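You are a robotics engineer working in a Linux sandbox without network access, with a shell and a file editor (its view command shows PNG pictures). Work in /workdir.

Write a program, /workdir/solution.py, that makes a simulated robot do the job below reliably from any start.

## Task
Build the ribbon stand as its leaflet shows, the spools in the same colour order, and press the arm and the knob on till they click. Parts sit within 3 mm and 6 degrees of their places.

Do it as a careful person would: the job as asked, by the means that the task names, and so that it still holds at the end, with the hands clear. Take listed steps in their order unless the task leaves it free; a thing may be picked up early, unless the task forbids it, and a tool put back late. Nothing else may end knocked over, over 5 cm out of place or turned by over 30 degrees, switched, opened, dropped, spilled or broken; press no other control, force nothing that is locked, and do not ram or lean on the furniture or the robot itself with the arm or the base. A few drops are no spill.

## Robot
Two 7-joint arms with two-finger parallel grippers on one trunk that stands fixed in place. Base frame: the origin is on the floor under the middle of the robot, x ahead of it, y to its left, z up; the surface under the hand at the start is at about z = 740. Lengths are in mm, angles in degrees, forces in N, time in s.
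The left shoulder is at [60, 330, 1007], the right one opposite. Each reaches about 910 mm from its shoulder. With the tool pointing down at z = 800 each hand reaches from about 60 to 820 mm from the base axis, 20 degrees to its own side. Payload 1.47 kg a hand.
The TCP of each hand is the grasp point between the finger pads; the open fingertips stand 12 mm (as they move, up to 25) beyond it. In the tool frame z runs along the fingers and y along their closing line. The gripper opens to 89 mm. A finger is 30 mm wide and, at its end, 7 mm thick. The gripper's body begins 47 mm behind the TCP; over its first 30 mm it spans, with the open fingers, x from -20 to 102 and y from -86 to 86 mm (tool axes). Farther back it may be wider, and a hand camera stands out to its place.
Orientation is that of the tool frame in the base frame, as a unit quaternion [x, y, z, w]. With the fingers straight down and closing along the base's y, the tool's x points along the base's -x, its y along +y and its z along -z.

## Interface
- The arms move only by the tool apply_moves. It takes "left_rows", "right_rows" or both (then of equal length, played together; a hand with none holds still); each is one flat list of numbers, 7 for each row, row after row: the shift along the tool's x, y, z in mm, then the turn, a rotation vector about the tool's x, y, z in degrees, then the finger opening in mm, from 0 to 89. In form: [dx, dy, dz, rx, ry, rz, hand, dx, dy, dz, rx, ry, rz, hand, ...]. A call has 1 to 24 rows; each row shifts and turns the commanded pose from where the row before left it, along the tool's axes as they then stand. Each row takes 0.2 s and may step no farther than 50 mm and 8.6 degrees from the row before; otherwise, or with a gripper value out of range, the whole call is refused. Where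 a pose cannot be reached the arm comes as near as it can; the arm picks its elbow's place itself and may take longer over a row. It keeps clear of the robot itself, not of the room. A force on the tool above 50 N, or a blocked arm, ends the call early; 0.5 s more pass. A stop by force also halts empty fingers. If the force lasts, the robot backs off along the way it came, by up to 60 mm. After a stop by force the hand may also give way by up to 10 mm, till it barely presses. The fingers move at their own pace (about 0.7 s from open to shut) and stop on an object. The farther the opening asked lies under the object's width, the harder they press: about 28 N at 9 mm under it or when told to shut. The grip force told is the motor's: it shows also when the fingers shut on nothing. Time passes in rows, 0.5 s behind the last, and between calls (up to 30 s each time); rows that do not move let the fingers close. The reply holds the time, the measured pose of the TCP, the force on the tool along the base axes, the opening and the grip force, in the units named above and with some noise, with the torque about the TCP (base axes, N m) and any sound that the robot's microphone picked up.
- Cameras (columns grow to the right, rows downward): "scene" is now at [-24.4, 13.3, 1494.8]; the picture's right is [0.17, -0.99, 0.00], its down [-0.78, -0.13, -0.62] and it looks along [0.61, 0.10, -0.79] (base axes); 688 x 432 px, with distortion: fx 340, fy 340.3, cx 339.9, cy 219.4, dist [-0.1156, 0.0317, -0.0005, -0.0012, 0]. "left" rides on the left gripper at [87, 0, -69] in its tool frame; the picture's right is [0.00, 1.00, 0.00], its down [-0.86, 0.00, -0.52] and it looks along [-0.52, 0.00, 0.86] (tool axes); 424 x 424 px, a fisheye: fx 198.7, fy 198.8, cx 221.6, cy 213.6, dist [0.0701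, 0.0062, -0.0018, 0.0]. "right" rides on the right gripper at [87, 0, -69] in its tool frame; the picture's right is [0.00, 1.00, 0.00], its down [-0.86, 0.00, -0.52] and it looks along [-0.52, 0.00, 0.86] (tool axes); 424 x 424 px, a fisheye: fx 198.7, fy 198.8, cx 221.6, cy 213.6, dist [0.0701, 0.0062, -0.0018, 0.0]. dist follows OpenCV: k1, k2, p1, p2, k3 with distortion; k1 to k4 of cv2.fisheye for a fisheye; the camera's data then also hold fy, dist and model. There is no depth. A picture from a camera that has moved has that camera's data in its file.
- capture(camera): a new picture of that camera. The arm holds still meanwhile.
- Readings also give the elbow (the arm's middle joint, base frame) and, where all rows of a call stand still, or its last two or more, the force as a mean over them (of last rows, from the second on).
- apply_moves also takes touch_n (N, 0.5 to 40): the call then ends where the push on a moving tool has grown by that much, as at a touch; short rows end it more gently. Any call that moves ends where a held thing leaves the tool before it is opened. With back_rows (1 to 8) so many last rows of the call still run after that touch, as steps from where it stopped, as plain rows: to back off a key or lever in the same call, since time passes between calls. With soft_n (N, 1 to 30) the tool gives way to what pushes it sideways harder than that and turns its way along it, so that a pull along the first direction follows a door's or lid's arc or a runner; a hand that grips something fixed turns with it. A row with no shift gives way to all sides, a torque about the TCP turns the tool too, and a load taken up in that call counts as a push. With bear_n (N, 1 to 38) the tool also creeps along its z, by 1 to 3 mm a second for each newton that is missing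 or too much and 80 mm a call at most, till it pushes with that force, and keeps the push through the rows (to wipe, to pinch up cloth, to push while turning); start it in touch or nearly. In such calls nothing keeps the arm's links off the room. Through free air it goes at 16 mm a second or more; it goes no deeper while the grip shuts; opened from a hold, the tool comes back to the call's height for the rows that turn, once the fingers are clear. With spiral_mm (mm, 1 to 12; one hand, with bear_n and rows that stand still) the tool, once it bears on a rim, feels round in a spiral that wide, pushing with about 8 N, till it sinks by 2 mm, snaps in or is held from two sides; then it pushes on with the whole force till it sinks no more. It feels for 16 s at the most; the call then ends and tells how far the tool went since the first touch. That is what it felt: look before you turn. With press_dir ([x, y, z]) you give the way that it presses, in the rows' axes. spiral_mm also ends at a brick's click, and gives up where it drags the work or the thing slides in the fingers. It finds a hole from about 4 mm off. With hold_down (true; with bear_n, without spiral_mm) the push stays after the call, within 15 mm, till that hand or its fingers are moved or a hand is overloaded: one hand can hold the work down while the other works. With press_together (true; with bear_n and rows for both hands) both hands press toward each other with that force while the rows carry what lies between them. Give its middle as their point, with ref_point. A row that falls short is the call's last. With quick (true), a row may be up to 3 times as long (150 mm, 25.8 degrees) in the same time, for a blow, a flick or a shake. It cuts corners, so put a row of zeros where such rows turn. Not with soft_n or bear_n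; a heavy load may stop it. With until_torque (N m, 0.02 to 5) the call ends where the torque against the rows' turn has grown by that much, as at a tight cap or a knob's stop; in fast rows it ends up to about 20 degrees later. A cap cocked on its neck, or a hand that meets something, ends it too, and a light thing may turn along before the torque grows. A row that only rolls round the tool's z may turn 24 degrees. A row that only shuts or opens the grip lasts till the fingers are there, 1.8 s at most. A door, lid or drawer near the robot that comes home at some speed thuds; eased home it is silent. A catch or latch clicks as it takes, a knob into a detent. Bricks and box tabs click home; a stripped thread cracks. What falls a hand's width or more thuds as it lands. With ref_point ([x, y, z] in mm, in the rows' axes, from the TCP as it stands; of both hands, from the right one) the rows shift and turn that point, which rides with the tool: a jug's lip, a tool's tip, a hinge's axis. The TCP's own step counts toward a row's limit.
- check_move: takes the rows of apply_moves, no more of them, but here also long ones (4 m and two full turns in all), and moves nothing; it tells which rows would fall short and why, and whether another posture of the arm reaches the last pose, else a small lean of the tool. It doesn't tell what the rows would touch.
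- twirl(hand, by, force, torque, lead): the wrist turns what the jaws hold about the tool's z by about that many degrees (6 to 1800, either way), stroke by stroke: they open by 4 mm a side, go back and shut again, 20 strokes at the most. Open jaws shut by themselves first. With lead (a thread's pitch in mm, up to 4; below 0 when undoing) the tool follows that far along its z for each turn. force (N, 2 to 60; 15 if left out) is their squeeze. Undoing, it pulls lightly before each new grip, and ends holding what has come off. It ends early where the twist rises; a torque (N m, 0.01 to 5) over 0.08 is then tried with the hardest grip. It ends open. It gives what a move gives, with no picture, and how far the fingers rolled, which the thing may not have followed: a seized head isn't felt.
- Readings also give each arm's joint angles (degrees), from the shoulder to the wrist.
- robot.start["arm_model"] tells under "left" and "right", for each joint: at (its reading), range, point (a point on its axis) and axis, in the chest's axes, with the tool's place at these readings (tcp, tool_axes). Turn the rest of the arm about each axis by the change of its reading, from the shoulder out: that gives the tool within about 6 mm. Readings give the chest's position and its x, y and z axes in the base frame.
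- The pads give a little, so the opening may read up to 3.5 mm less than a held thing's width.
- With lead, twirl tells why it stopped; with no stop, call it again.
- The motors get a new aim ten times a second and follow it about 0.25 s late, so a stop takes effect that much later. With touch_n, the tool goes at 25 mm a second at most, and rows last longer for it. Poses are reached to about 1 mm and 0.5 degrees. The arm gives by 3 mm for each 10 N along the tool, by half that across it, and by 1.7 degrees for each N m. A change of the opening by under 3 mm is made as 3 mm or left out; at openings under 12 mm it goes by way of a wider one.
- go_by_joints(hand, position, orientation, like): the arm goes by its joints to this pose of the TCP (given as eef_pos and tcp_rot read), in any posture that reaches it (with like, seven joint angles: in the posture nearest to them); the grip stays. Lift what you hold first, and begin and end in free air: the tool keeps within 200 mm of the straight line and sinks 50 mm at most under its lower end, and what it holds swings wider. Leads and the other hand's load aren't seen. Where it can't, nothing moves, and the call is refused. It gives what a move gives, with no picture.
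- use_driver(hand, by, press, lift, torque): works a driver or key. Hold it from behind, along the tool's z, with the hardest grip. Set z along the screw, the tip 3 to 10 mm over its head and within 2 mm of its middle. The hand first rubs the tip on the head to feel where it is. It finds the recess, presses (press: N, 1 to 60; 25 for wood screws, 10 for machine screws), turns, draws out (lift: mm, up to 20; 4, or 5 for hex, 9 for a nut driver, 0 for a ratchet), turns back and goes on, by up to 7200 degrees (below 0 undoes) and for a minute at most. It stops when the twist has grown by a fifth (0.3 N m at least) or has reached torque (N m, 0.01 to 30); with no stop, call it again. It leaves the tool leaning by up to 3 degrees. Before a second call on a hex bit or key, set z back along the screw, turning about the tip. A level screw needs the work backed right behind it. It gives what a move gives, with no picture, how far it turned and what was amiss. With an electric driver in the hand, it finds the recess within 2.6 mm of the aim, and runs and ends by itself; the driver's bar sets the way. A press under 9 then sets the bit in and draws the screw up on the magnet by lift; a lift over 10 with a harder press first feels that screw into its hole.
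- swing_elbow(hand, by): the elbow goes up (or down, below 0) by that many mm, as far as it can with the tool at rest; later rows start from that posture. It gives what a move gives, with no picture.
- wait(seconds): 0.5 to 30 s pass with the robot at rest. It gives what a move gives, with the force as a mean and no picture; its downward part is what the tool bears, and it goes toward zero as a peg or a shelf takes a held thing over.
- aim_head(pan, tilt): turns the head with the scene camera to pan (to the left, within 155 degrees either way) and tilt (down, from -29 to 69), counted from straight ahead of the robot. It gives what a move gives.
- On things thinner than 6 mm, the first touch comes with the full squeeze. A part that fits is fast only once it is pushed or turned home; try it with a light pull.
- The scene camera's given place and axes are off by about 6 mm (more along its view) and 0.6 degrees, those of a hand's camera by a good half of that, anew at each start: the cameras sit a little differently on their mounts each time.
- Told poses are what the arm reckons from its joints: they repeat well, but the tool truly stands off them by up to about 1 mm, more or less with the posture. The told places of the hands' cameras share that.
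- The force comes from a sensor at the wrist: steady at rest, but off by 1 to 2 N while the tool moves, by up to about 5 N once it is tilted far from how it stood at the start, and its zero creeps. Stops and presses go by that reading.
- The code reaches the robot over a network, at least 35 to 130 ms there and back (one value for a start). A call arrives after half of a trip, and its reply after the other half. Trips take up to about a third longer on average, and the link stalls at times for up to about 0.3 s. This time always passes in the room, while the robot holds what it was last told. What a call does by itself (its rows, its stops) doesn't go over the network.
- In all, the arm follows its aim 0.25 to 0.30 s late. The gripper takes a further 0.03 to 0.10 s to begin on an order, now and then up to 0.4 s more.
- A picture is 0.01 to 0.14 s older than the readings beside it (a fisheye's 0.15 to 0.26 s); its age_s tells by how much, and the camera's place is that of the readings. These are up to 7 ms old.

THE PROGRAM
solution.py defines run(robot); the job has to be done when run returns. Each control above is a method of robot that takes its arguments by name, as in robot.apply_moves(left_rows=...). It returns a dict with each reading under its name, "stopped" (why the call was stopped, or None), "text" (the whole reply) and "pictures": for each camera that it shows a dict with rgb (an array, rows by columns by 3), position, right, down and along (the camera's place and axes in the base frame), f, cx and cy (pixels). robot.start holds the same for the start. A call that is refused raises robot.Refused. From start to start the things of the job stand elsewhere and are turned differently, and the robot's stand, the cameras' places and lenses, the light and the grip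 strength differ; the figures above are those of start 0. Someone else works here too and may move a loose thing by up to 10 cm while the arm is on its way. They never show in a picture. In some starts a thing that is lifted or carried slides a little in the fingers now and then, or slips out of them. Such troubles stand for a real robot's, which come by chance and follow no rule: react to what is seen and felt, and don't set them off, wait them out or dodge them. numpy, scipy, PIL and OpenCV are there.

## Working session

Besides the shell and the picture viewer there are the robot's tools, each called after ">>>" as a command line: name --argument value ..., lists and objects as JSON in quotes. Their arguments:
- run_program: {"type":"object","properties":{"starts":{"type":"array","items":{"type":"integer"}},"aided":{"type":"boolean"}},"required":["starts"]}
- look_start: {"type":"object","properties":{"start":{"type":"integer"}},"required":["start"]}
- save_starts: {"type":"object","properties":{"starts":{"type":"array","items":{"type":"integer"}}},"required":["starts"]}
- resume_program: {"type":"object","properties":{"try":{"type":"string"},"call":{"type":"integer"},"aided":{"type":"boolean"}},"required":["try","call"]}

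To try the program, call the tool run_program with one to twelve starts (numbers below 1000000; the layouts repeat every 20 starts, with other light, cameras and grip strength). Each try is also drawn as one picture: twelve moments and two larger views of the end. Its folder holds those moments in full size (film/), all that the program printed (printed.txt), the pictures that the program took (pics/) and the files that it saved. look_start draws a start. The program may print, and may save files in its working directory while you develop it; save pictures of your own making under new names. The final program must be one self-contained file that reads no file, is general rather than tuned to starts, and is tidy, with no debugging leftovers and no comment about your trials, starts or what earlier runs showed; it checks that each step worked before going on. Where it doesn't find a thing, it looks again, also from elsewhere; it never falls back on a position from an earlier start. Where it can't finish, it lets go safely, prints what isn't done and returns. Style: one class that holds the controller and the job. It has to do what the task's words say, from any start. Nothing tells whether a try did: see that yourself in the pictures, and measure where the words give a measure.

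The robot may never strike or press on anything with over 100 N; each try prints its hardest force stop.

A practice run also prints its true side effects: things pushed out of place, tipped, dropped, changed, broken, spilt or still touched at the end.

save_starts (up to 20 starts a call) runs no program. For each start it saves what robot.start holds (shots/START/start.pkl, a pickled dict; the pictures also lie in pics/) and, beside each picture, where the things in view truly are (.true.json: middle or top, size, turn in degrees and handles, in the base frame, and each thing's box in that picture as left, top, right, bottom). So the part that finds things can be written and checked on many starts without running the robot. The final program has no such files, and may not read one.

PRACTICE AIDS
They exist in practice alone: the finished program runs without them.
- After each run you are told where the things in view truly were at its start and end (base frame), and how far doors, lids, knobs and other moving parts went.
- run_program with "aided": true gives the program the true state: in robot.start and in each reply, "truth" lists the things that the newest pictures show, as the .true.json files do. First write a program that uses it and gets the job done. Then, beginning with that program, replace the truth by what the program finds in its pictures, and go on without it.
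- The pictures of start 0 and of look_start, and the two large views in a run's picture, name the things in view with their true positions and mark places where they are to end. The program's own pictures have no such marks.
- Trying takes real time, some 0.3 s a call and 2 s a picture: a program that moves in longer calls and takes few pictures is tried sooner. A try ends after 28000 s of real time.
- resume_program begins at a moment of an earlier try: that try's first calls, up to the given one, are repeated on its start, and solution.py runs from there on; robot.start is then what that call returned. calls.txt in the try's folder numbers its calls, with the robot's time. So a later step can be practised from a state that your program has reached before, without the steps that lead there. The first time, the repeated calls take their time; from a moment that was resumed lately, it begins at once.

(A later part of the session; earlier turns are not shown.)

>>> run_program --starts '[41,48,54,42,43,46,47,49,50,53]'

```text
start 41: the program ran to its end; ended at 751 s after 657 calls; force stops 0; side effects: none; picture: runs/031_start41/film.png
truly, at the start (base frame, mm): ribbon stand plinth middle [534.0, 88.0, 754.0], turned -87.0 degrees; ribbon stand upright middle [497.0, 229.0, 751.0], turned 178.0 degrees; satin ribbon spool middle [409.0, 445.0, 750.0], turned 59.0 degrees; satin ribbon spool middle [531.0, 353.0, 750.0], turned 35.0 degrees; satin ribbon spool middle [508.0, 454.0, 750.0], turned 94.0 degrees; satin ribbon spool middle [321.0, 213.0, 750.0], turned 91.0 degrees; satin ribbon spool middle [379.0, 340.0, 750.0], turned 40.0 degrees; ribbon stand arm middle [315.0, 84.0, 760.0], turned -1.0 degrees; ribbon stand knob middle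 [382.0, 118.0, 750.0], turned 57.0 degrees; dowel rest middle [316.0, 78.0, 750.0], turned -91.0 degrees; ribbon stand leaflet middle [715.0, 227.0, 873.0], turned -92.0 degrees; pressure cup middle [382.0, -155.0, 747.0], turned -90.0 degrees; waxer thumb nut middle [382.0, -235.0, 747.0], turned -90.0 degrees
truly, at the end (base frame, mm): ribbon stand plinth middle [525.0, 75.0, 754.0], turned 90.0 degrees; ribbon stand upright middle [525.0, 10.0, 803.0], turned -89.0 degrees; satin ribbon spool middle [525.0, 38.0, 834.0], turned -4.0 degrees; satin ribbon spool middle [525.0, 59.0, 833.0], turned -1.0 degrees; satin ribbon spool middle [524.0, 80.0, 832.0], turned -158.0 degrees; satin ribbon spool middle [524.0, 100.0, 832.0], turned -168.0 degrees; satin ribbon spool middle [524.0, 121.0, 831.0], turned -1.0 degrees; ribbon stand knob middle [524.0, 144.0, 832.0], turned -9.0 degrees; scrap tray middle [392.0, -445.0, 753.0], turned -90.0 degrees; worn wax ring middle [382.0, -315.0, 748.0], turned -90.0 degrees; new wax ring middle [492.0, -385.0, 748.0], turned -90.0 degrees; waxer thumb nut middle [382.0, -235.0, 747.0], turned -90.0 degrees; ribbon stand leaflet middle [715.0, 227.0, 873.0], turned -92.0 degrees; pressure cup middle [382.0, -155.0, 747.0], turned -90.0 degrees; yarn waxer leaflet middle [721.0, -295.0, 873.0], turned -90.0 degrees; dowel rest middle [315.0, 78.0, 750.0], turned -91.0 degrees
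The ribbon stand is built.
done ['plinth', 'upright', 'arm', 'red', 'yellow', 'green', 'blue', 'purple', 'knob'] calls 657 cpu 35

start 48: the program ran to its end; ended at 986 s after 857 calls; force stops 0; side effects: none; picture: runs/031_start48/film.png
truly, at the start (base frame, mm): ribbon stand plinth middle [609.0, -50.0, 754.0], turned 128.0 degrees; ribbon stand upright middle [599.0, 108.0, 751.0], turned 164.0 degrees; satin ribbon spool middle [499.0, 378.0, 750.0], turned -61.0 degrees; satin ribbon spool middle [465.0, 193.0, 750.0], turned -67.0 degrees; satin ribbon spool middle [663.0, 309.0, 750.0], turned -84.0 degrees; satin ribbon spool middle [636.0, 393.0, 750.0], turned 164.0 degrees; satin ribbon spool middle [399.0, 311.0, 750.0], turned 53.0 degrees; ribbon stand arm middle [447.0, 38.0, 760.0], turned -28.0 degrees; ribbon stand knob middle [578.0, 314.0, 750.0], turned -48.0 degrees; dowel rest middle [445.0, 32.0, 750.0], turned -118.0 degrees; pressure cup middle [482.0, -205.0, 747.0], turned -90.0 degrees; waxer thumb nut middle [482.0, -285.0, 747.0], turned -90.0 degrees
truly, at the end (base frame, mm): ribbon stand plinth middle [609.0, -64.0, 754.0], turned 80.0 degrees; ribbon stand upright middle [597.0, -128.0, 803.0], turned -100.0 degrees; satin ribbon spool middle [602.0, -100.0, 834.0], turned -8.0 degrees; satin ribbon spool middle [606.0, -80.0, 833.0], turned -9.0 degrees; satin ribbon spool middle [610.0, -59.0, 832.0], turned 2.0 degrees; satin ribbon spool middle [613.0, -39.0, 832.0], turned 170.0 degrees; satin ribbon spool middle [616.0, -19.0, 831.0], turned -14.0 degrees; ribbon stand arm middle [609.0, -65.0, 834.0], turned -174.0 degrees; ribbon stand knob middle [621.0, 4.0, 832.0], turned -9.0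 degrees; worn wax ring middle [482.0, -365.0, 748.0], turned -90.0 degrees; scrap tray middle [492.0, -495.0, 753.0], turned -90.0 degrees; waxer thumb nut middle [482.0, -285.0, 747.0], turned -90.0 degrees; new wax ring middle [592.0, -435.0, 748.0], turned -90.0 degrees; pressure cup middle [482.0, -205.0, 747.0], turned -90.0 degrees; dowel rest middle [444.0, 33.0, 750.0], turned -118.0 degrees
Trouble: the upright could not be picked up.
The ribbon stand is built.
done ['plinth', 'upright', 'arm', 'red', 'yellow', 'green', 'blue', 'purple', 'knob'] calls 857 cpu 50

start 54: the program ran to its end; ended at 871 s after 794 calls; force stops 0; side effects: none; picture: runs/031_start54/film.png
truly, at the start (base frame, mm): ribbon stand plinth middle [633.0, -55.0, 754.0], turned -65.0 degrees; ribbon stand upright middle [624.0, 133.0, 751.0], turned -160.0 degrees; satin ribbon spool middle [557.0, 456.0, 750.0], turned 119.0 degrees; satin ribbon spool middle [667.0, 418.0, 750.0], turned -154.0 degrees; satin ribbon spool middle [682.0, 234.0, 750.0], turned -147.0 degrees; satin ribbon spool middle [518.0, 347.0, 750.0], turned -48.0 degrees; satin ribbon spool middle [572.0, 223.0, 750.0], turned 81.0 degrees; ribbon stand arm middle [492.0, -33.0, 760.0], turned -18.0 degrees; ribbon stand knob middle [649.0, 345.0, 750.0], turned -154.0 degrees; dowel rest middle [491.0, -39.0, 750.0], turned -108.0 degrees; pressure cup middle [532.0, -205.0, 747.0], turned -90.0 degrees; waxer thumb nut middle [532.0, -285.0, 747.0], turned -90.0 degrees
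truly, at the end (base frame, mm): ribbon stand plinth middle [605.0, 15.0, 754.0], turned 80.0 degrees; ribbon stand upright middle [594.0, -49.0, 803.0], turned -100.0 degrees; satin ribbon spool middle [599.0, -22.0, 834.0], turned 179.0 degrees; satin ribbon spool middle [602.0, -2.0, 833.0], turned 168.0 degrees; satin ribbon spool middle [606.0, 18.0, 832.0], turned 169.0 degrees; satin ribbon spool middle [609.0, 40.0, 832.0], turned -9.0 degrees; satin ribbon spool middle [613.0, 60.0, 831.0], turned 179.0 degrees; ribbon stand knob middle [617.0, 83.0, 832.0], turned 169.0 degrees; worn wax ring middle [532.0, -365.0, 748.0], turned -90.0 degrees; scrap tray middle [542.0, -495.0, 753.0], turned -90.0 degrees; waxer thumb nut middle [532.0, -285.0, 747.0], turned -90.0 degrees; pressure cup middle [532.0, -205.0, 747.0], turned -90.0 degrees; new wax ring middle [642.0, -435.0, 748.0], turned -90.0 degrees
The ribbon stand is built.
done ['plinth', 'upright', 'arm', 'red', 'yellow', 'green', 'blue', 'purple', 'knob'] calls 794 cpu 41

start 42: the program ran to its end; ended at 802 s after 682 calls; force stops 0; side effects: none; picture: runs/031_start42/film.png
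truly, at the start (base frame, mm): ribbon stand plinth middle [598.0, 104.0, 754.0], turned 131.0 degrees; ribbon stand upright middle [610.0, 254.0, 751.0], turned -177.0 degrees; satin ribbon spool middle [639.0, 341.0, 750.0], turned 34.0 degrees; satin ribbon spool middle [513.0, 502.0, 750.0], turned 160.0 degrees; satin ribbon spool middle [515.0, 377.0, 750.0], turned -152.0 degrees; satin ribbon spool middle [418.0, 185.0, 750.0], turned -173.0 degrees; satin ribbon spool middle [759.0, 486.0, 750.0], turned -61.0 degrees; ribbon stand arm middle [443.0, -5.0, 760.0], turned -3.0 degrees; ribbon stand knob middle [458.0, 303.0, 750.0], turned 3.0 degrees; dowel rest middle [443.0, -11.0, 750.0], turned -93.0 degrees; pressure cup middle [482.0, -155.0, 747.0], turned -90.0 degrees; waxer thumb nut middle [482.0, -235.0, 747.0], turned -90.0 degrees
truly, at the end (base frame, mm): ribbon stand plinth middle [638.0, 76.0, 754.0], turned 90.0 degrees; ribbon stand upright middle [639.0, 11.0, 803.0], turned -90.0 degrees; satin ribbon spool middle [639.0, 39.0, 834.0], turned -1.0 degrees; satin ribbon spool middle [638.0, 59.0, 833.0], turned -179.0 degrees; satin ribbon spool middle [638.0, 79.0, 832.0], turned 179.0 degrees; satin ribbon spool middle [639.0, 101.0, 832.0], turned 180.0 degrees; satin ribbon spool middle [639.0, 122.0, 831.0], turned -5.0 degrees; ribbon stand knob middle [638.0, 145.0, 832.0], turned 0.0 degrees; scrap tray middle [492.0, -445.0, 753.0], turned -90.0 degrees; worn wax ring middle [482.0, -315.0, 748.0], turned -90.0 degrees; waxer thumb nut middle [482.0, -235.0, 747.0], turned -90.0 degrees; new wax ring middle [592.0, -385.0, 748.0], turned -90.0 degrees; pressure cup middle [482.0, -155.0, 747.0], turned -90.0 degrees
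The ribbon stand is built.
done ['plinth', 'upright', 'arm', 'red', 'yellow', 'green', 'blue', 'purple', 'knob'] calls 682 cpu 37

start 43: the program ran to its end; ended at 1582 s after 1311 calls; force stops 0; side effects: none; picture: runs/031_start43/film.png
truly, at the start (base frame, mm): ribbon stand plinth middle [545.0, 110.0, 754.0], turned 89.0 degrees; ribbon stand upright middle [440.0, 311.0, 751.0], turned 90.0 degrees; satin ribbon spool middle [702.0, 477.0, 750.0], turned 8.0 degrees; satin ribbon spool middle [580.0, 399.0, 750.0], turned -176.0 degrees; satin ribbon spool middle [606.0, 271.0, 750.0], turned 23.0 degrees; satin ribbon spool middle [359.0, 310.0, 750.0], turned -177.0 degrees; satin ribbon spool middle [421.0, 434.0, 750.0], turned -175.0 degrees; ribbon stand arm middle [432.0, 26.0, 760.0], turned 13.0 degrees; ribbon stand knob middle [444.0, 171.0, 750.0], turned 27.0 degrees; dowel rest middle [434.0, 20.0, 750.0], turned -77.0 degrees; pressure cup middle [432.0, -155.0, 747.0], turned -90.0 degrees; ribbon stand leaflet middle [767.0, 159.0, 873.0], turned -89.0 degrees; waxer thumb nut middle [432.0, -235.0, 747.0], turned -90.0 degrees; worn wax ring middle [432.0, -315.0, 748.0], turned -90.0 degrees
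truly, at the end (base frame, mm): ribbon stand plinth middle [545.0, 115.0, 754.0], turned 89.0 degrees; ribbon stand upright middle [543.0, 50.0, 803.0], turned -91.0 degrees; satin ribbon spool middle [544.0, 78.0, 834.0], turned -179.0 degrees; satin ribbon spool middle [545.0, 98.0, 833.0], turned 178.0 degrees; satin ribbon spool middle [545.0, 118.0, 832.0], turned 178.0 degrees; satin ribbon spool middle [546.0, 138.0, 832.0], turned 178.0 degrees; satin ribbon spool middle [546.0, 159.0, 831.0], turned 177.0 degrees; ribbon stand knob middle [547.0, 183.0, 832.0], turned -5.0 degrees; scrap tray middle [442.0, -445.0, 753.0], turned -90.0 degrees; worn wax ring middle [432.0, -315.0, 748.0], turned -90.0 degrees; new wax ring middle [542.0, -385.0, 748.0], turned -90.0 degrees; waxer thumb nut middle [432.0, -235.0, 747.0], turned -90.0 degrees; pressure cup middle [432.0, -155.0, 747.0], turned -90.0 degrees; ribbon stand leaflet middle [767.0, 159.0, 873.0], turned -89.0 degrees
Trouble: the upright does not go on.
Trouble: the upright slipped out of the fingers.
Trouble: the purple slipped out of the fingers.
The ribbon stand is built.
done ['plinth', 'upright', 'arm', 'red', 'yellow', 'green', 'blue', 'purple', 'knob'] calls 1311 cpu 177

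start 46: the program ran to its end; ended at 1078 s after 899 calls; force stops 0; side effects: none; picture: runs/031_start46/film.png
truly, at the start (base frame, mm): ribbon stand plinth middle [586.0, -21.0, 754.0], turned 81.0 degrees; ribbon stand upright middle [578.0, 140.0, 751.0], turned -16.0 degrees; satin ribbon spool middle [557.0, 424.0, 750.0], turned 139.0 degrees; satin ribbon spool middle [672.0, 335.0, 750.0], turned -68.0 degrees; satin ribbon spool middle [685.0, 436.0, 750.0], turned 22.0 degrees; satin ribbon spool middle [393.0, 264.0, 750.0], turned 75.0 degrees; satin ribbon spool middle [665.0, 239.0, 750.0], turned -98.0 degrees; ribbon stand arm middle [460.0, 57.0, 760.0], turned -19.0 degrees; ribbon stand knob middle [692.0, 58.0, 750.0], turned -152.0 degrees; dowel rest middle [460.0, 51.0, 750.0], turned -109.0 degrees; pressure cup middle [482.0, -205.0, 747.0], turned -90.0 degrees; waxer thumb nut middle [482.0, -285.0, 747.0], turned -90.0 degrees; worn wax ring middle [482.0, -365.0, 748.0], turned -90.0 degrees; ribbon stand leaflet middle [830.0, 162.0, 873.0], turned -90.0 degrees
truly, at the end (base frame, mm): ribbon stand plinth middle [587.0, -14.0, 754.0], turned 81.0 degrees; ribbon stand upright middle [577.0, -77.0, 803.0], turned -101.0 degrees; satin ribbon spool middle [581.0, -50.0, 834.0], turned 172.0 degrees; satin ribbon spool middle [585.0, -30.0, 833.0], turned -6.0 degrees; satin ribbon spool middle [588.0, -10.0, 832.0], turned -10.0 degrees; satin ribbon spool middle [591.0, 10.0, 832.0], turned 168.0 degrees; satin ribbon spool middle [595.0, 30.0, 831.0], turned 99.0 degrees; ribbon stand knob middle [598.0, 54.0, 832.0], turned -10.0 degrees; worn wax ring middle [482.0, -365.0, 748.0], turned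 -90.0 degrees; scrap tray middle [492.0, -495.0, 753.0], turned -90.0 degrees; waxer thumb nut middle [482.0, -285.0, 747.0], turned -90.0 degrees; new wax ring middle [592.0, -435.0, 748.0], turned -90.0 degrees; pressure cup middle [482.0, -205.0, 747.0], turned -90.0 degrees; dowel rest middle [459.0, 51.0, 750.0], turned -109.0 degrees
Trouble: the blue slipped out of the fingers.
The ribbon stand is built.
done ['plinth', 'upright', 'arm', 'red', 'yellow', 'green', 'blue', 'purple', 'knob'] calls 899 cpu 65

start 47: the program ran to its end; ended at 1383 s after 1167 calls; force stops 0; side effects: none; picture: runs/031_start47/film.png
truly, at the start (base frame, mm): ribbon stand plinth middle [518.0, 35.0, 754.0], turned -97.0 degrees; ribbon stand upright middle [530.0, 279.0, 751.0], turned -155.0 degrees; satin ribbon spool middle [426.0, 280.0, 750.0], turned 91.0 degrees; satin ribbon spool middle [557.0, 387.0, 750.0], turned 118.0 degrees; satin ribbon spool middle [391.0, 447.0, 750.0], turned -165.0 degrees; satin ribbon spool middle [295.0, 328.0, 750.0], turned 45.0 degrees; satin ribbon spool middle [343.0, 540.0, 750.0], turned -10.0 degrees; ribbon stand arm middle [369.0, 128.0, 760.0], turned -18.0 degrees; ribbon stand knob middle [522.0, 170.0, 750.0], turned 68.0 degrees; dowel rest middle [369.0, 122.0, 750.0], turned -108.0 degrees; pressure cup middle [382.0, -105.0, 747.0], turned -90.0 degrees; waxer thumb nut middle [382.0, -185.0, 747.0], turned -90.0 degrees; ribbon stand leaflet middle [725.0, 266.0, 873.0], turned -88.0 degrees
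truly, at the end (base frame, mm): ribbon stand plinth middle [549.0, 28.0, 754.0], turned 90.0 degrees; ribbon stand upright middle [548.0, -37.0, 803.0], turned -92.0 degrees; satin ribbon spool middle [548.0, -8.0, 834.0], turned -162.0 degrees; satin ribbon spool middle [549.0, 12.0, 833.0], turned -178.0 degrees; satin ribbon spool middle [549.0, 32.0, 832.0], turned 180.0 degrees; satin ribbon spool middle [549.0, 53.0, 832.0], turned 0.0 degrees; satin ribbon spool middle [549.0, 74.0, 831.0], turned 2.0 degrees; ribbon stand knob middle [549.0, 97.0, 832.0], turned 64.0 degrees; scrap tray middle [392.0, -395.0, 753.0], turned -90.0 degrees; new wax ring middle [492.0, -335.0, 748.0], turned -90.0 degrees; worn wax ring middle [382.0, -265.0, 748.0], turned -90.0 degrees; ribbon stand leaflet middle [725.0, 266.0, 873.0], turned -88.0 degrees; waxer thumb nut middle [382.0, -185.0, 747.0], turned -90.0 degrees; dowel rest middle [369.0, 122.0, 750.0], turned -108.0 degrees; pressure cup middle [382.0, -105.0, 747.0], turned -90.0 degrees; yarn waxer leaflet middle [721.0, -245.0, 873.0], turned -90.0 degrees
Trouble: the purple is not in sight.
Trouble: the plinth slipped out of the fingers.
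Trouble: the plinth slipped out of the fingers.
Trouble: the blue slipped out of the fingers.
The ribbon stand is built.
done ['plinth', 'upright', 'arm', 'red', 'yellow', 'green', 'blue', 'purple', 'knob'] calls 1167 cpu 156

start 49: the program ran to its end; ended at 1507 s after 1240 calls; force stops 0; side effects: none; picture: runs/031_start49/film.png
truly, at the start (base frame, mm): ribbon stand plinth middle [622.0, 4.0, 754.0], turned -106.0 degrees; ribbon stand upright middle [644.0, 261.0, 751.0], turned 159.0 degrees; satin ribbon spool middle [565.0, 360.0, 750.0], turned 49.0 degrees; satin ribbon spool middle [605.0, 474.0, 750.0], turned 114.0 degrees; satin ribbon spool middle [667.0, 365.0, 750.0], turned 119.0 degrees; satin ribbon spool middle [460.0, 342.0, 750.0], turned -56.0 degrees; satin ribbon spool middle [531.0, 221.0, 750.0], turned 93.0 degrees; ribbon stand arm middle [445.0, 68.0, 760.0], turned -16.0 degrees; ribbon stand knob middle [515.0, 149.0, 750.0], turned -87.0 degrees; pressure cup middle [482.0, -155.0, 747.0], turned -90.0 degrees; dowel rest middle [445.0, 62.0, 750.0], turned -106.0 degrees; waxer thumb nut middle [482.0, -235.0, 747.0], turned -90.0 degrees; worn wax ring middle [482.0, -315.0, 748.0], turned -90.0 degrees; ribbon stand leaflet middle [821.0, 185.0, 873.0], turned -90.0 degrees; new wax ring middle [592.0, -385.0, 748.0], turned -90.0 degrees
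truly, at the end (base frame, mm): ribbon stand plinth middle [602.0, 57.0, 754.0], turned 90.0 degrees; ribbon stand upright middle [601.0, -7.0, 803.0], turned -91.0 degrees; satin ribbon spool middle [601.0, 21.0, 834.0], turned -2.0 degrees; satin ribbon spool middle [601.0, 42.0, 833.0], turned -172.0 degrees; satin ribbon spool middle [601.0, 62.0, 832.0], turned -178.0 degrees; satin ribbon spool middle [602.0, 83.0, 832.0], turned 2.0 degrees; satin ribbon spool middle [602.0, 104.0, 831.0], turned -172.0 degrees; ribbon stand arm middle [602.0, 57.0, 834.0], turned -170.0 degrees; ribbon stand knob middle [602.0, 126.0, 832.0], turned 177.0 degrees; scrap tray middle [492.0, -445.0, 753.0], turned -90.0 degrees; worn wax ring middle [482.0, -315.0, 748.0], turned -90.0 degrees; waxer thumb nut middle [482.0, -235.0, 747.0], turned -90.0 degrees; new wax ring middle [592.0, -385.0, 748.0], turned -90.0 degrees; pressure cup middle [482.0, -155.0, 747.0], turned -90.0 degrees; dowel rest middle [444.0, 62.0, 750.0], turned -106.0 degrees
Trouble: the knob slipped out of the fingers.
Trouble: the knob slipped out of the fingers.
Trouble: the knob slipped out of the fingers.
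The ribbon stand is built.
done ['plinth', 'upright', 'arm', 'red', 'yellow', 'green', 'blue', 'purple', 'knob'] calls 1240 cpu 147

start 50: the program ran to its end; ended at 841 s after 741 calls; force stops 0; side effects: none; picture: runs/031_start50/film.png
truly, at the start (base frame, mm): ribbon stand plinth middle [620.0, 76.0, 754.0], turned -88.0 degrees; ribbon stand upright middle [651.0, 249.0, 751.0], turned -76.0 degrees; satin ribbon spool middle [588.0, 514.0, 750.0], turned -73.0 degrees; satin ribbon spool middle [721.0, 514.0, 750.0], turned -164.0 degrees; satin ribbon spool middle [544.0, 319.0, 750.0], turned -178.0 degrees; satin ribbon spool middle [493.0, 430.0, 750.0], turned 136.0 degrees; satin ribbon spool middle [503.0, 525.0, 750.0], turned 102.0 degrees; ribbon stand arm middle [509.0, 183.0, 760.0], turned -29.0 degrees; ribbon stand knob middle [465.0, 321.0, 750.0], turned -16.0 degrees; pressure cup middle [532.0, -105.0, 747.0], turned -90.0 degrees; dowel rest middle [507.0, 178.0, 750.0], turned -119.0 degrees; waxer thumb nut middle [532.0, -185.0, 747.0], turned -90.0 degrees; worn wax ring middle [532.0, -265.0, 748.0], turned -90.0 degrees
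truly, at the end (base frame, mm): ribbon stand plinth middle [611.0, 62.0, 754.0], turned 91.0 degrees; ribbon stand upright middle [611.0, -3.0, 803.0], turned -89.0 degrees; satin ribbon spool middle [611.0, 26.0, 834.0], turned 9.0 degrees; satin ribbon spool middle [611.0, 46.0, 833.0], turned -180.0 degrees; satin ribbon spool middle [610.0, 66.0, 832.0], turned -179.0 degrees; satin ribbon spool middle [610.0, 87.0, 832.0], turned -177.0 degrees; satin ribbon spool middle [610.0, 107.0, 831.0], turned -171.0 degrees; ribbon stand knob middle [610.0, 131.0, 832.0], turned 1.0 degrees; scrap tray middle [542.0, -395.0, 753.0], turned -90.0 degrees; dowel rest middle [506.0, 178.0, 750.0], turned -119.0 degrees; worn wax ring middle [532.0, -265.0, 748.0], turned -90.0 degrees; waxer thumb nut middle [532.0, -185.0, 747.0], turned -90.0 degrees; new wax ring middle [642.0, -335.0, 748.0], turned -90.0 degrees
The ribbon stand is built.
done ['plinth', 'upright', 'arm', 'red', 'yellow', 'green', 'blue', 'purple', 'knob'] calls 741 cpu 36

start 53: the program ran to its end; ended at 866 s after 724 calls; force stops 0; side effects: none; picture: runs/031_start53/film.png
truly, at the start (base frame, mm): ribbon stand plinth middle [610.0, -62.0, 754.0], turned -79.0 degrees; ribbon stand upright middle [513.0, 201.0, 751.0], turned 113.0 degrees; satin ribbon spool middle [673.0, 332.0, 750.0], turned 68.0 degrees; satin ribbon spool middle [407.0, 349.0, 750.0], turned 16.0 degrees; satin ribbon spool middle [639.0, 140.0, 750.0], turned 13.0 degrees; satin ribbon spool middle [419.0, 216.0, 750.0], turned 22.0 degrees; satin ribbon spool middle [523.0, 390.0, 750.0], turned -21.0 degrees; ribbon stand arm middle [462.0, 51.0, 760.0], turned 16.0 degrees; ribbon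 stand knob middle [597.0, 279.0, 750.0], turned 102.0 degrees; dowel rest middle [465.0, 46.0, 750.0], turned -74.0 degrees; pressure cup middle [482.0, -255.0, 747.0], turned -90.0 degrees; waxer thumb nut middle [482.0, -335.0, 747.0], turned -90.0 degrees; worn wax ring middle [482.0, -415.0, 748.0], turned -90.0 degrees
truly, at the end (base frame, mm): ribbon stand plinth middle [579.0, -12.0, 754.0], turned 90.0 degrees; ribbon stand upright middle [579.0, -76.0, 803.0], turned -104.0 degrees; satin ribbon spool middle [579.0, -48.0, 834.0], turned -170.0 degrees; satin ribbon spool middle [580.0, -28.0, 833.0], turned -1.0 degrees; satin ribbon spool middle [579.0, -8.0, 832.0], turned 179.0 degrees; satin ribbon spool middle [580.0, 13.0, 832.0], turned -2.0 degrees; satin ribbon spool middle [580.0, 33.0, 831.0], turned 0.0 degrees; ribbon stand knob middle [580.0, 57.0, 832.0], turned -175.0 degrees; worn wax ring middle [482.0, -415.0, 748.0], turned -90.0 degrees; waxer thumb nut middle [482.0, -335.0, 747.0], turned -90.0 degrees; pressure cup middle [482.0, -255.0, 747.0], turned -90.0 degrees; scrap tray middle [492.0, -545.0, 753.0], turned -90.0 degrees; new wax ring middle [592.0, -485.0, 748.0], turned -90.0 degrees; dowel rest middle [464.0, 45.0, 750.0], turned -74.0 degrees
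The ribbon stand is built.
done ['plinth', 'upright', 'arm', 'red', 'yellow', 'green', 'blue', 'purple', 'knob'] calls 724 cpu 36
```

```bash
cd /workdir && cp -r dev/src dev/src_031; dev/L 31 48 | cut -c1-190 | sed -n 1,75p
```

```text
 0 survey 0 t 0.00
 5 travel r [380,-400,1050]/[100,0] [8,-31,-16,131,-8,80,-104] 0.10
 12 travel l [440,370,1030]/[0,25] [-16,-38,7,149,12,45,-16] 0.09
 18 travel l [440,170,1030]/[0,25] [-12,-36,34,142,15,46,13] 0.02
 27 travel l [420,0,1030]/[0,25] [-22,-26,64,124,9,49,38] 0.02
 35 travel l [532.6,222.4,851.6]/[80,35] [-99,-34,120,118,-7,53,108] 0.12
 44 travel l [551.3,300.2,870.4]/[60,-5] [-134,-18,133,117,21,56,47] 0.02
 53 travel l [558.3,369.3,838.5]/[-100,45] [-166,-42,135,98,60,94,-151] 0.11
 55 mount [5.48,2.6,-1.87] [0.08,0.19,0.2] 740.01 ['red','yellow','green','blue','purple'] 
 55 == build plinth t 77.80
 55 move_part plinth . t 77.80
 55 go_home t 77.80
 61 travel l [440,370,1030]/[0,25] [-162,41,158,148,-19,47,8] 0.10
 68 travel r [580.5,9.3,855.7]/[-65,35] [29,48,25,71,-50,85,129] 0.11
 74 travel r [615.8,-63.4,874.4]/[-60,-5] [-7,41,42,85,-24,64,98] 0.02
 87 travel r [622.7,-132.3,842.6]/[100,45] [-23,42,35,96,27,55,-111] 0.12
 89 mount [0.18,-0.93,0.98] [0.1,0.01,0.01] 739.96 ['red','yellow','green','blue','purple'] 
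 95 travel r [662.9,-118.2,844.9]/[38,0] [19,40,0,80,0,60,-18] 0.08
 97 relocate plinth moved 1.73 sup 0.71 
 110 picked plinth (-90,0,0) 3.67 w 17.60 sup 0.59 0.73 [-2.92,-85.9,36.88] 
 110 set_down [593.5,-150.2,775]/[-10,0] [608.4,-65.7,740]/[-100,180] t 144.20
 114 travel r [593.5,-150.2,789]/[-10,0] [26,31,-9,106,6,44,24] 0.19
 117 go_home t 152.10
 127 travel r [380,-400,1050]/[100,0] [22,-34,-26,130,-14,82,-97] 0.11
 132 travel l [562.9,-59.5,873.2]/[0,25] [-116,-29,154,105,-9,30,50] 0.10
 134 relocate plinth moved 1.89 sup 0.84 
 134 == build upright t 174.60
 142 travel l [628.3,97.9,839]/[-17,-15] [-142,-53,150,62,23,85,-6] 0.09
 144 relocate upright moved 0.69 sup 0.75 
 149 ! apply_moves stopped in row 2 (left hand): the force on the tool changed by as much as was asked; the commanded pose now lies on the row's line None [628.2,97.9,786] 61.90
 156 travel l [627.8,97.9,839]/[-16,-15] [-140,-54,147,63,26,85,-7] 0.02
 158 relocate upright moved 63.72 sup 0.04 
 158 PRINT Trouble: the upright could not be picked up.
 158 withdraw t 196.20
 159 unbrace t 197.70
 159 go_home t 197.70
 163 travel r [380,-400,1050]/[100,0] [22,-34,-26,130,-15,81,-97] 0.02
 164 go_home t 201.90
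 173 travel l [440,370,1030]/[0,25] [-145,47,145,147,-34,52,20] 0.10
 174 look_around 1 t 214.90
 183 travel l [440,370,1030]/[0,25] [-3,-38,-4,148,0,45,-6] 0.02
 189 travel l [440,170,1030]/[0,25] [2,-32,22,142,3,44,22] 0.02
 197 travel l [420,0,1030]/[0,25] [-2,-16,48,125,-8,49,50] 0.02
 199 recover plinth . t 239.60
 203 travel l [551,-96.2,853.6]/[35,35] [26,48,38,80,-66,76,117] 0.08
 213 travel l [609.1,-48.5,871.4]/[60,-5] [23,46,17,68,-7,68,97] 0.02
 226 travel l [626.8,13.2,841]/[-100,45] [-2,44,25,89,37,51,-108] 0.09
 228 recovered [606.96,-65,752.39] [0,0.01,1] cpu 10.85
 228 found rest upright red yellow green blue purple arm knob plinth
 228 == build plinth t 279.50
 228 == build upright t 279.50
 228 unbrace t 279.50
 228 move_part upright . t 279.50
 237 travel l [657.1,109,835.9]/[-18,0] [30,41,-13,81,10,59,-3] 0.08
 239 relocate upright moved 0.23 sup 0.77 
 253 picked upright (0,0,0) 3.39 w 43.90 sup 0.73 0.82 [34.52,0.31,5.2] 
 253 set_down [630.3,135.2,765.9]/[100,-0] [624.1,170.6,762]/[-80,180] t 308.30
 259 travel l [630.3,135.2,779.9]/[100,-0] [46,44,-34,93,30,52,101] 0.15
 273 travel l [623,176.5,839.6]/[-80,45] [-11,29,15,110,55,46,-118] 0.09
 275 relocate upright moved 1.65 sup 0.70 
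 286 picked upright (180,45,36) 0.94 w 43.90 sup 0.65 0.84 [-2.47,0.01,11.23] 
 298 travel l [450.6,-174.4,836.5]/[20,45] [85,43,-26,91,-36,51,109] 0.21
 308 travel l [599.8,-109,888.5]/[80,-45] [26,41,3,81,52,55,78] 0.18
 310 held [-0.27,0.12,-0.39] [-0.01,-1.04,-0.08] sup 0.83 w 43.90 
 310 stand sup 0.83 moved [0.89,-0.1,1.45] lean -90.00 
 319 feed True [0,0] 13.62 [0.7,1.6,0.5]
 327 feed True [0,-0.07] 0.24 [-0.3,1.5,3.2]
 338 travel l [569.8,-127.5,918.2]/[10,15] [46,39,0,72,-14,60,62] 0.10
 340 stand sup 0.78 moved [-0.13,-0.09,0.08] lean -90.00 
 340 inspect upright short -0.08 sup [0.81,0.53] allow 0.00 
 340 == build arm t 408.90
 348 travel l [442.7,29.5,845.5]/[-118,-20] [25,18,22,116,-30,58,-52] 0.09
 350 relocate arm moved 1.66 sup 0.66 
 360 picked arm (0,-20,0) 0.52 w 11.90 sup 0.67 0.64 [-53.1,0.01,35.98] 
 372 travel l [617.8,-7.9,899.6]/[80,-20] [29,35,-5,82,26,60,93] 0.22
```

View /workdir/runs/031_start43/film.png

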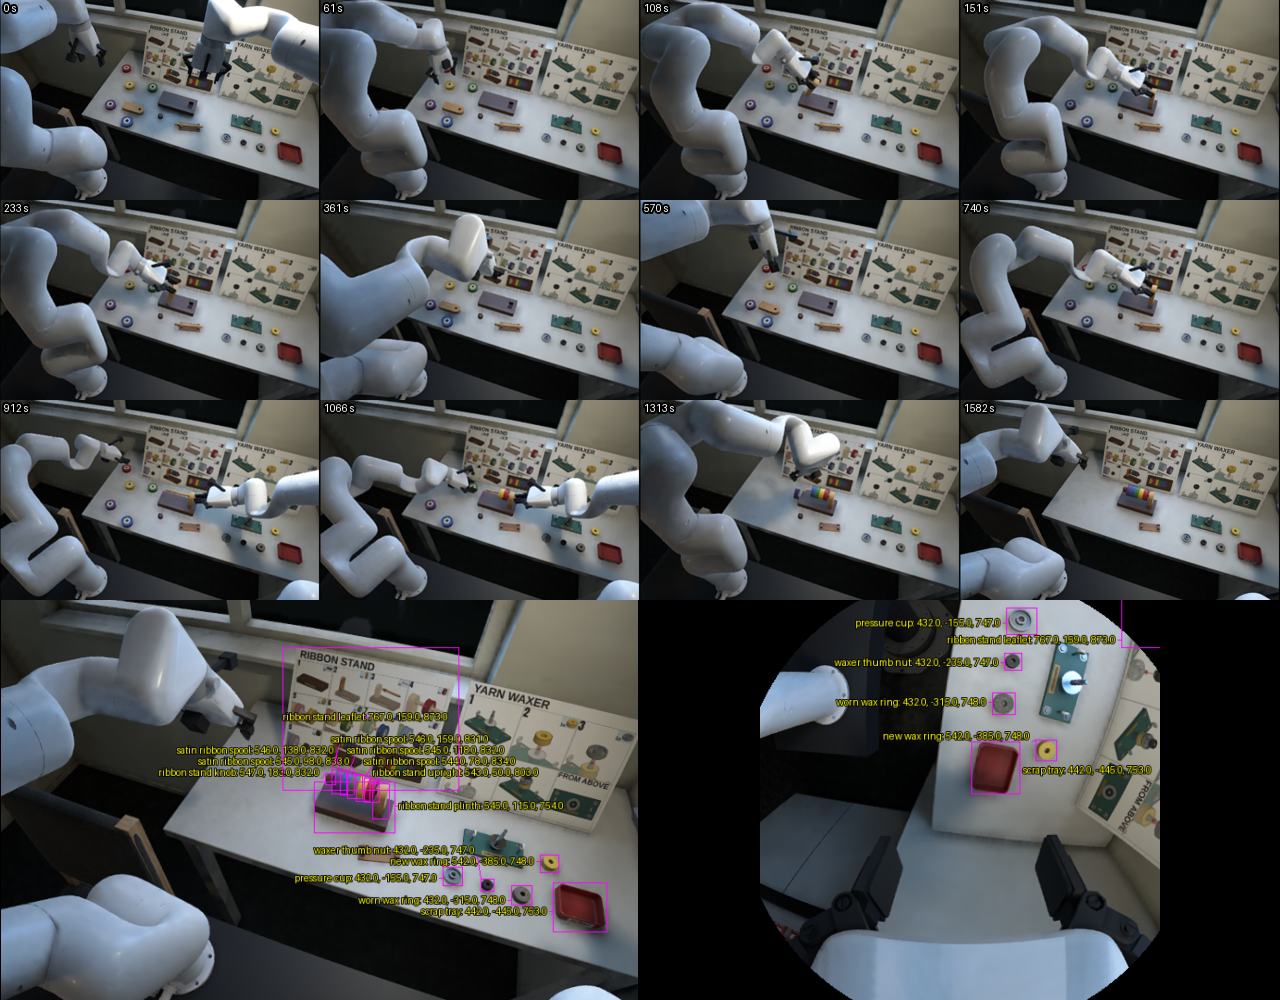

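```bash
cd /workdir && dev/L 31 43 | grep -v travel | cut -c1-200 | sed -n 1,100p
```

```text
 0 survey 0 t 0.00
 54 mount [3.52,-2.22,-1.07] [-0.31,0.02,0.23] 739.90 ['red','yellow','green','blue','purple'] 
 54 == build plinth t 76.60
 54 == build upright t 76.60
 62 relocate upright moved 0.51 sup 0.80 
 72 picked upright (0,-22,30) 1.49 w 44.00 sup 0.78 0.79 [2.44,-0.13,7.53] 
 87 held [-0.13,-0.05,-0.12] [0.01,0.03,0.07] sup 0.82 w 44.00 
 87 stand sup 0.84 moved [0.09,0.1,0] lean -90.00 
 98 feed False [0.17,-1.57] 19.01 [-1.6,-1.1,14.3]
 111 held [0.49,-0.02,-0.07] [0.04,1.97,0.05] sup 0.82 w 44.00 
 111 stand sup 0.85 moved [0.17,-0.2,-0.01] lean -90.00 
 123 feed False [-0.87,-1.52] 18.26 [-3.2,1.5,13.7]
 142 held [-18.88,0.13,-0.39] [-0.02,0.37,0.05] sup 0.81 w 44.00 
 142 stand sup 0.82 moved [-1.03,1.13,0.01] lean -90.00 
 152 feed False [0.06,-1.13] 19.25 [-2.5,-0.3,12.8]
 170 held [-0.43,-0.03,0.48] [-0,1.41,0.02] sup 0.83 w 44.00 
 170 stand sup 0.82 moved [-0.47,-0.01,0.01] lean -90.00 
 180 feed False [1.5,-0.29] 20.81 [-1.1,-0.9,12.4]
 193 held [-0.03,-0.05,-0.03] [-0,1.47,0.08] sup 0.83 w 44.00 
 193 stand sup 0.81 moved [-0.12,-0.05,0.01] lean -90.00 
 202 feed False [0,0.61] 20.45 [-1.8,-1.2,11.2]
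 216 held [0.06,0.02,0] [-0.02,1.75,0.05] sup 0.82 w 44.00 
 216 stand sup 0.85 moved [0.1,-0.2,-0.01] lean -90.00 
 232 feed False [0.8,-1.57] 19.66 [-0.1,1.1,14.4]
 248 held [-0.12,-0.1,-0.29] [-0.04,0.06,0.12] sup 0.77 w 44.00 
 248 stand sup 0.86 moved [-0.04,0.02,-0] lean -90.00 
 258 feed False [-1.6,-0.95] 19.54 [-1.1,2.1,12.8]
 273 held [-0.03,0.01,-0.03] [-0.01,0.46,0.11] sup 0.77 w 44.00 
 273 stand sup 0.86 moved [0.13,0.15,0.01] lean -90.00 
 286 feed False [3.08,-0.99] 19.43 [-2.7,-0.5,13.8]
 287 PRINT Trouble: the upright does not go on.
 287 withdraw t 315.70
 288 unbrace t 316.70
 289 set_down [439.6,278.3,769.2]/[-90,-22] [439.7,278.2,761.9]/[90,180] t 318.30
 296 ! apply_moves stopped in row 1 (left hand): the force on the tool changed by as much as was asked; the commanded pose now lies on the row's line None [440.2,278.6,770.9] 44.00
 299 go_home t 331.70
 303 go_home t 334.70
 313 look_around 1 t 349.30
 334 recover plinth . t 366.40
 361 recovered [544.45,111.86,753.93] [0,0,1] cpu 12.48
 361 recover upright . t 406.60
 393 recovered [439.72,331.21,750.85] [0,-0,1] cpu 20.33
 404 relocate upright moved 0.30 sup 0.87 
 404 hole 0.88 [0,0,1] 
 404 found rest red yellow green blue purple arm knob plinth upright
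 404 == build plinth t 483.80
 404 == build upright t 483.80
 413 relocate upright moved 0.54 sup 0.82 
 423 picked upright (0,-22,30) 1.84 w 44.00 sup 0.80 0.79 [2.46,-0.17,8.35] 
 426 ! apply_moves stopped in row 1 (left hand): the held thing left the tool; the commanded pose is now the measured one None [439,297.3,803.6] 0.00
 426 PRINT Trouble: the upright slipped out of the fingers.
 426 withdraw t 507.60
 427 unbrace t 508.70
 427 go_home t 508.70
 431 go_home t 511.70
 438 look_around 2 t 524.60
 469 recover plinth . t 551.70
 499 recovered [544.27,111.61,753.9] [-0,0,1] cpu 21.17
 499 recover upright . t 603.80
 528 recovered [435.83,331.74,750.88] [-0,-0,1] cpu 32.94
 543 relocate upright moved 0.23 sup 0.87 
 543 hole 0.87 [0,0,1] 
 543 found rest red yellow green blue purple arm knob plinth upright
 543 == build plinth t 690.60
 543 == build upright t 690.60
 557 relocate upright moved 0.61 sup 0.82 
 573 picked upright (0,-22,30) 2.07 w 44.00 sup 0.79 0.79 [2.62,-0.07,8.28] 
 593 held [-0.15,-0.11,-0.15] [0.06,0.05,0.04] sup 0.82 w 44.00 
 593 stand sup 0.84 moved [0.17,-0.06,-0] lean -90.00 
 606 feed False [0.33,-0.47] 19.27 [-0.6,-0.5,13.1]
 623 held [0.25,-0,-0.05] [0.09,1.15,-0] sup 0.82 w 44.00 
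 623 stand sup 0.83 moved [-0.14,-0.41,0.01] lean -90.00 
 632 feed True [-1.5,0] 14.23 [-0.2,-0.6,-1.6]
 640 feed True [-1.49,0] 0.83 [-0.2,-0.7,-1.9]
 654 stand sup 0.84 moved [0.03,-0.28,-0.03] lean -90.00 
 654 inspect upright short 0.02 sup [0.68,0.49] allow 0.00 
 654 == build arm t 804.50
 667 relocate arm moved 1.34 sup 0.76 
 677 picked arm (0,-20,0) 0.68 w 12.00 sup 0.75 0.74 [-53.07,-0.06,36.78] 
 692 held [-0.23,-0.03,-0.13] [-0.05,0.11,-0] sup 0.60 w 12.00 
 692 stand sup 0.27 moved [-0.03,1.76,-0.02] lean 2.00 
 692 unbrace t 846.20
 704 braced [541.9,7.4,837.8]/[88,60] [-0.5,-1.2,-2.3]
 710 held [-0.01,-0.03,-0.05] [-0.05,-0.07,-0] sup 0.69 w 12.00 
 710 stand sup 0.55 moved [-0.27,0.9,0.01] lean 2.00 
 723 feed True [0,0] 3.02 [-0.3,-0.1,-0.6]
 723 press 12.00 t 881.30
 730 ! apply_moves None snap [546,121.3,851] 12.00
 730 force [-0.3,10.4,1.1] [-1.7,-8.5,-0.4]
 742 stand sup 0.85 moved [0.25,-0.27,0.09] lean 1.47 
 742 inspect arm short -0.06 sup [0.67] allow 0.00 
 742 == build red t 901.30
 754 relocate red moved 0.64 sup 0.90 
 767 picked red (-40,49,0) 0.60 w 54.40 sup 0.89 0.85 [-15.75,0.07,24.08] 
 780 held [0.08,-0.04,0.07] [0,0.01,-0] sup 0.78 w 54.40 
 780 stand sup 0.63 moved [-0.18,1.53,-0.71] lean 1.98 
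 795 feed True [0,0] 95.68 [0,0.1,-1]
 809 stand sup 0.73 moved [0.14,-0.91,0.35] lean 1.74 
 809 inspect red short 0.16 sup [0.64,0.07,0.09,0.1] allow 0.00 
 809 == build yellow t 981.50
```

```bash
cd /workdir && dev/L 31 43 travel | cut -c1-200 | sed -n 5,16p; cat dev/off.py; cat dev/show.py
```

```text
 34 travel l [505.7,305.7,851.2]/[80,35] [-8,11,26,129,-48,58,130] 0.11
 43 travel l [524.2,383.4,870.4]/[60,-5] [-28,9,20,123,1,52,51] 0.02
 52 travel l [531.9,453.3,838]/[-100,45] [-34,34,6,96,30,82,-142] 0.11
 60 travel l [440,278.5,839.8]/[-90,-22] [-2,1,20,140,-28,50,-52] 0.09
 79 travel l [551.8,232,877.6]/[-91,45] [-24,19,20,118,46,60,-125] 0.15
 85 travel l [544.2,64.7,884.5]/[-91,68] [-23,29,34,118,70,56,-136] 0.16
 103 travel l [552,232.1,877.6]/[-91,45] [-26,19,22,118,45,60,-125] 0.15
 109 travel l [544.3,64.9,884.6]/[-91,68] [-22,28,34,118,70,57,-136] 0.14
 131 travel l [552.3,231.9,877.6]/[-91,45] [-26,19,22,118,45,60,-125] 0.15
 140 travel l [544.5,64.8,883.8]/[-91,70] [-22,30,33,118,72,58,-138] 0.15
 160 travel l [503.8,229.2,877.6]/[-77,45] [-29,4,26,136,61,50,-126] 0.13
 168 travel l [542.9,66.5,902.7]/[-92,70] [-27,28,38,118,69,58,-135] 0.13
import sys,glob,pickle,time,os; sys.path.insert(0,'/workdir/dev'); os.chdir('/workdir')
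import util
src=''.join(open(f).read() for f in sorted(glob.glob('dev/src/*.py')))
open('/tmp/core.py','w').write(src)
exec(compile(src,'/tmp/core.py','exec'))
def P(f): return pickle.load(open(f,'rb'))
def mk(s): return RibbonStand(Record(start=P(f'shots/{s}/start.pkl')))
def vw(v,f):
    r=P(f)
    if 'state' in r: v.state=r['state']
    x=v.make_view(r['pictures']['left']); x.truth=r.get('truth'); return x
def overlay(v,view,items,k=3,crop=None):
    im=cv2.resize(view.rgb.astype(np.uint8),None,fx=k,fy=k,interpolation=cv2.INTER_CUBIC); allp=[]
    for shape,T in items:
        m=v.match_edges(view,shape,T,2,[])
        for p,d,s in zip(v.project(view,apply(T,m.points)),m.distance,m.strength):
            q=((p+.5)*k-.5).round().astype(int); allp.append(q)
            cv2.circle(im,tuple(q),0,(0,255,0) if abs(d)<.8 and s>.4 else (255,0,0),-1)
    if crop and allp:
        c=np.clip(np.mean(allp,0).astype(int)-crop//2,0,424*k-crop); im=im[c[1]:c[1]+crop,c[0]:c[0]+crop]
    return im
def pv(v,f,w=88.9):
    v.state=dict(v.state,left_width=w); return v.make_view(util.load(f))
def pics(run): return sorted(glob.glob(f'runs/{run}/pics/*_left.png'),key=lambda f:int(os.path.basename(f).split('_')[0]))[1:]
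def SN(run,st,what=None):
    d=f'runs/{run:03d}_start{st}/'; S=P(d+'snaps.pkl'); v=mk(st%20); cache={}
    caps=[(k['camera'],r) for n,k,r in P(d+'rec.pkl')[1] if n=='capture']
    files=sorted(glob.glob(d+'pics/*_left.png')+glob.glob(d+'pics/*_right.png'),key=lambda f:int(os.path.basename(f).split('_')[0]))[-len(caps):]
    def un(a):
        if isinstance(a,dict) and 'view' in a:
            k=a['view']
            if k not in cache:
                v.state={a['hand']+'_width':a['w']}; v.hand,v.held,v.in_hand=a['hand'],a['held'],a['in_hand']
                cache[k]=v.make_view(dict(caps[k][1]['pictures'][v.hand],rgb=cv2.imread(files[k])[...,::-1])); cache[k].file=files[k]; cache[k].truth=caps[k][1].get('truth')
            return cache[k]
        return [un(x) for x in a] if isinstance(a,list) else a
    S=[s for s in S if what is None or s['what'] in what]
    for s in S:
        v.told_mount=s['vars']['told_mount']; s['args']=un(s['args'])
        s['views']=[w for a in s['args'] for w in (a if isinstance(a,list) else [a]) if hasattr(w,'rgb')]
    return S
def use(v,s,M=None):
    vars(v).update(s['vars']); v.parts=dict(v.parts)
    if M is not None: v.mount=M
def recal(v,S):
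    s=[x for x in S if x['what']=='calibrate'][-1]; use(v,s); v.calibrate(*s['args']); return v.mount
import sys,glob; sys.path.insert(0,'/workdir/dev')
from util import *
ims=[]
for n in sys.argv[1:]:
    if '_' in n: d=f"/workdir/runs/{int(n.split('_')[0]):03d}_start{n.split('_')[1]}/"; continue
    if n[0]=='f': im=np.array(Image.open(sorted(glob.glob(d+'film/*'))[int(n[1:])]).convert('RGB'))[:340,60:484].copy()
    else: im=load(glob.glob(d+f'pics/{int(n):03d}_*.png')[0])['rgb'][:340].copy()
    cv2.putText(im,n,(3,16),0,0.55,(255,255,0),1); ims.append(im)
grid(ims,min(len(ims),3),'/workdir/v/a.png')
```

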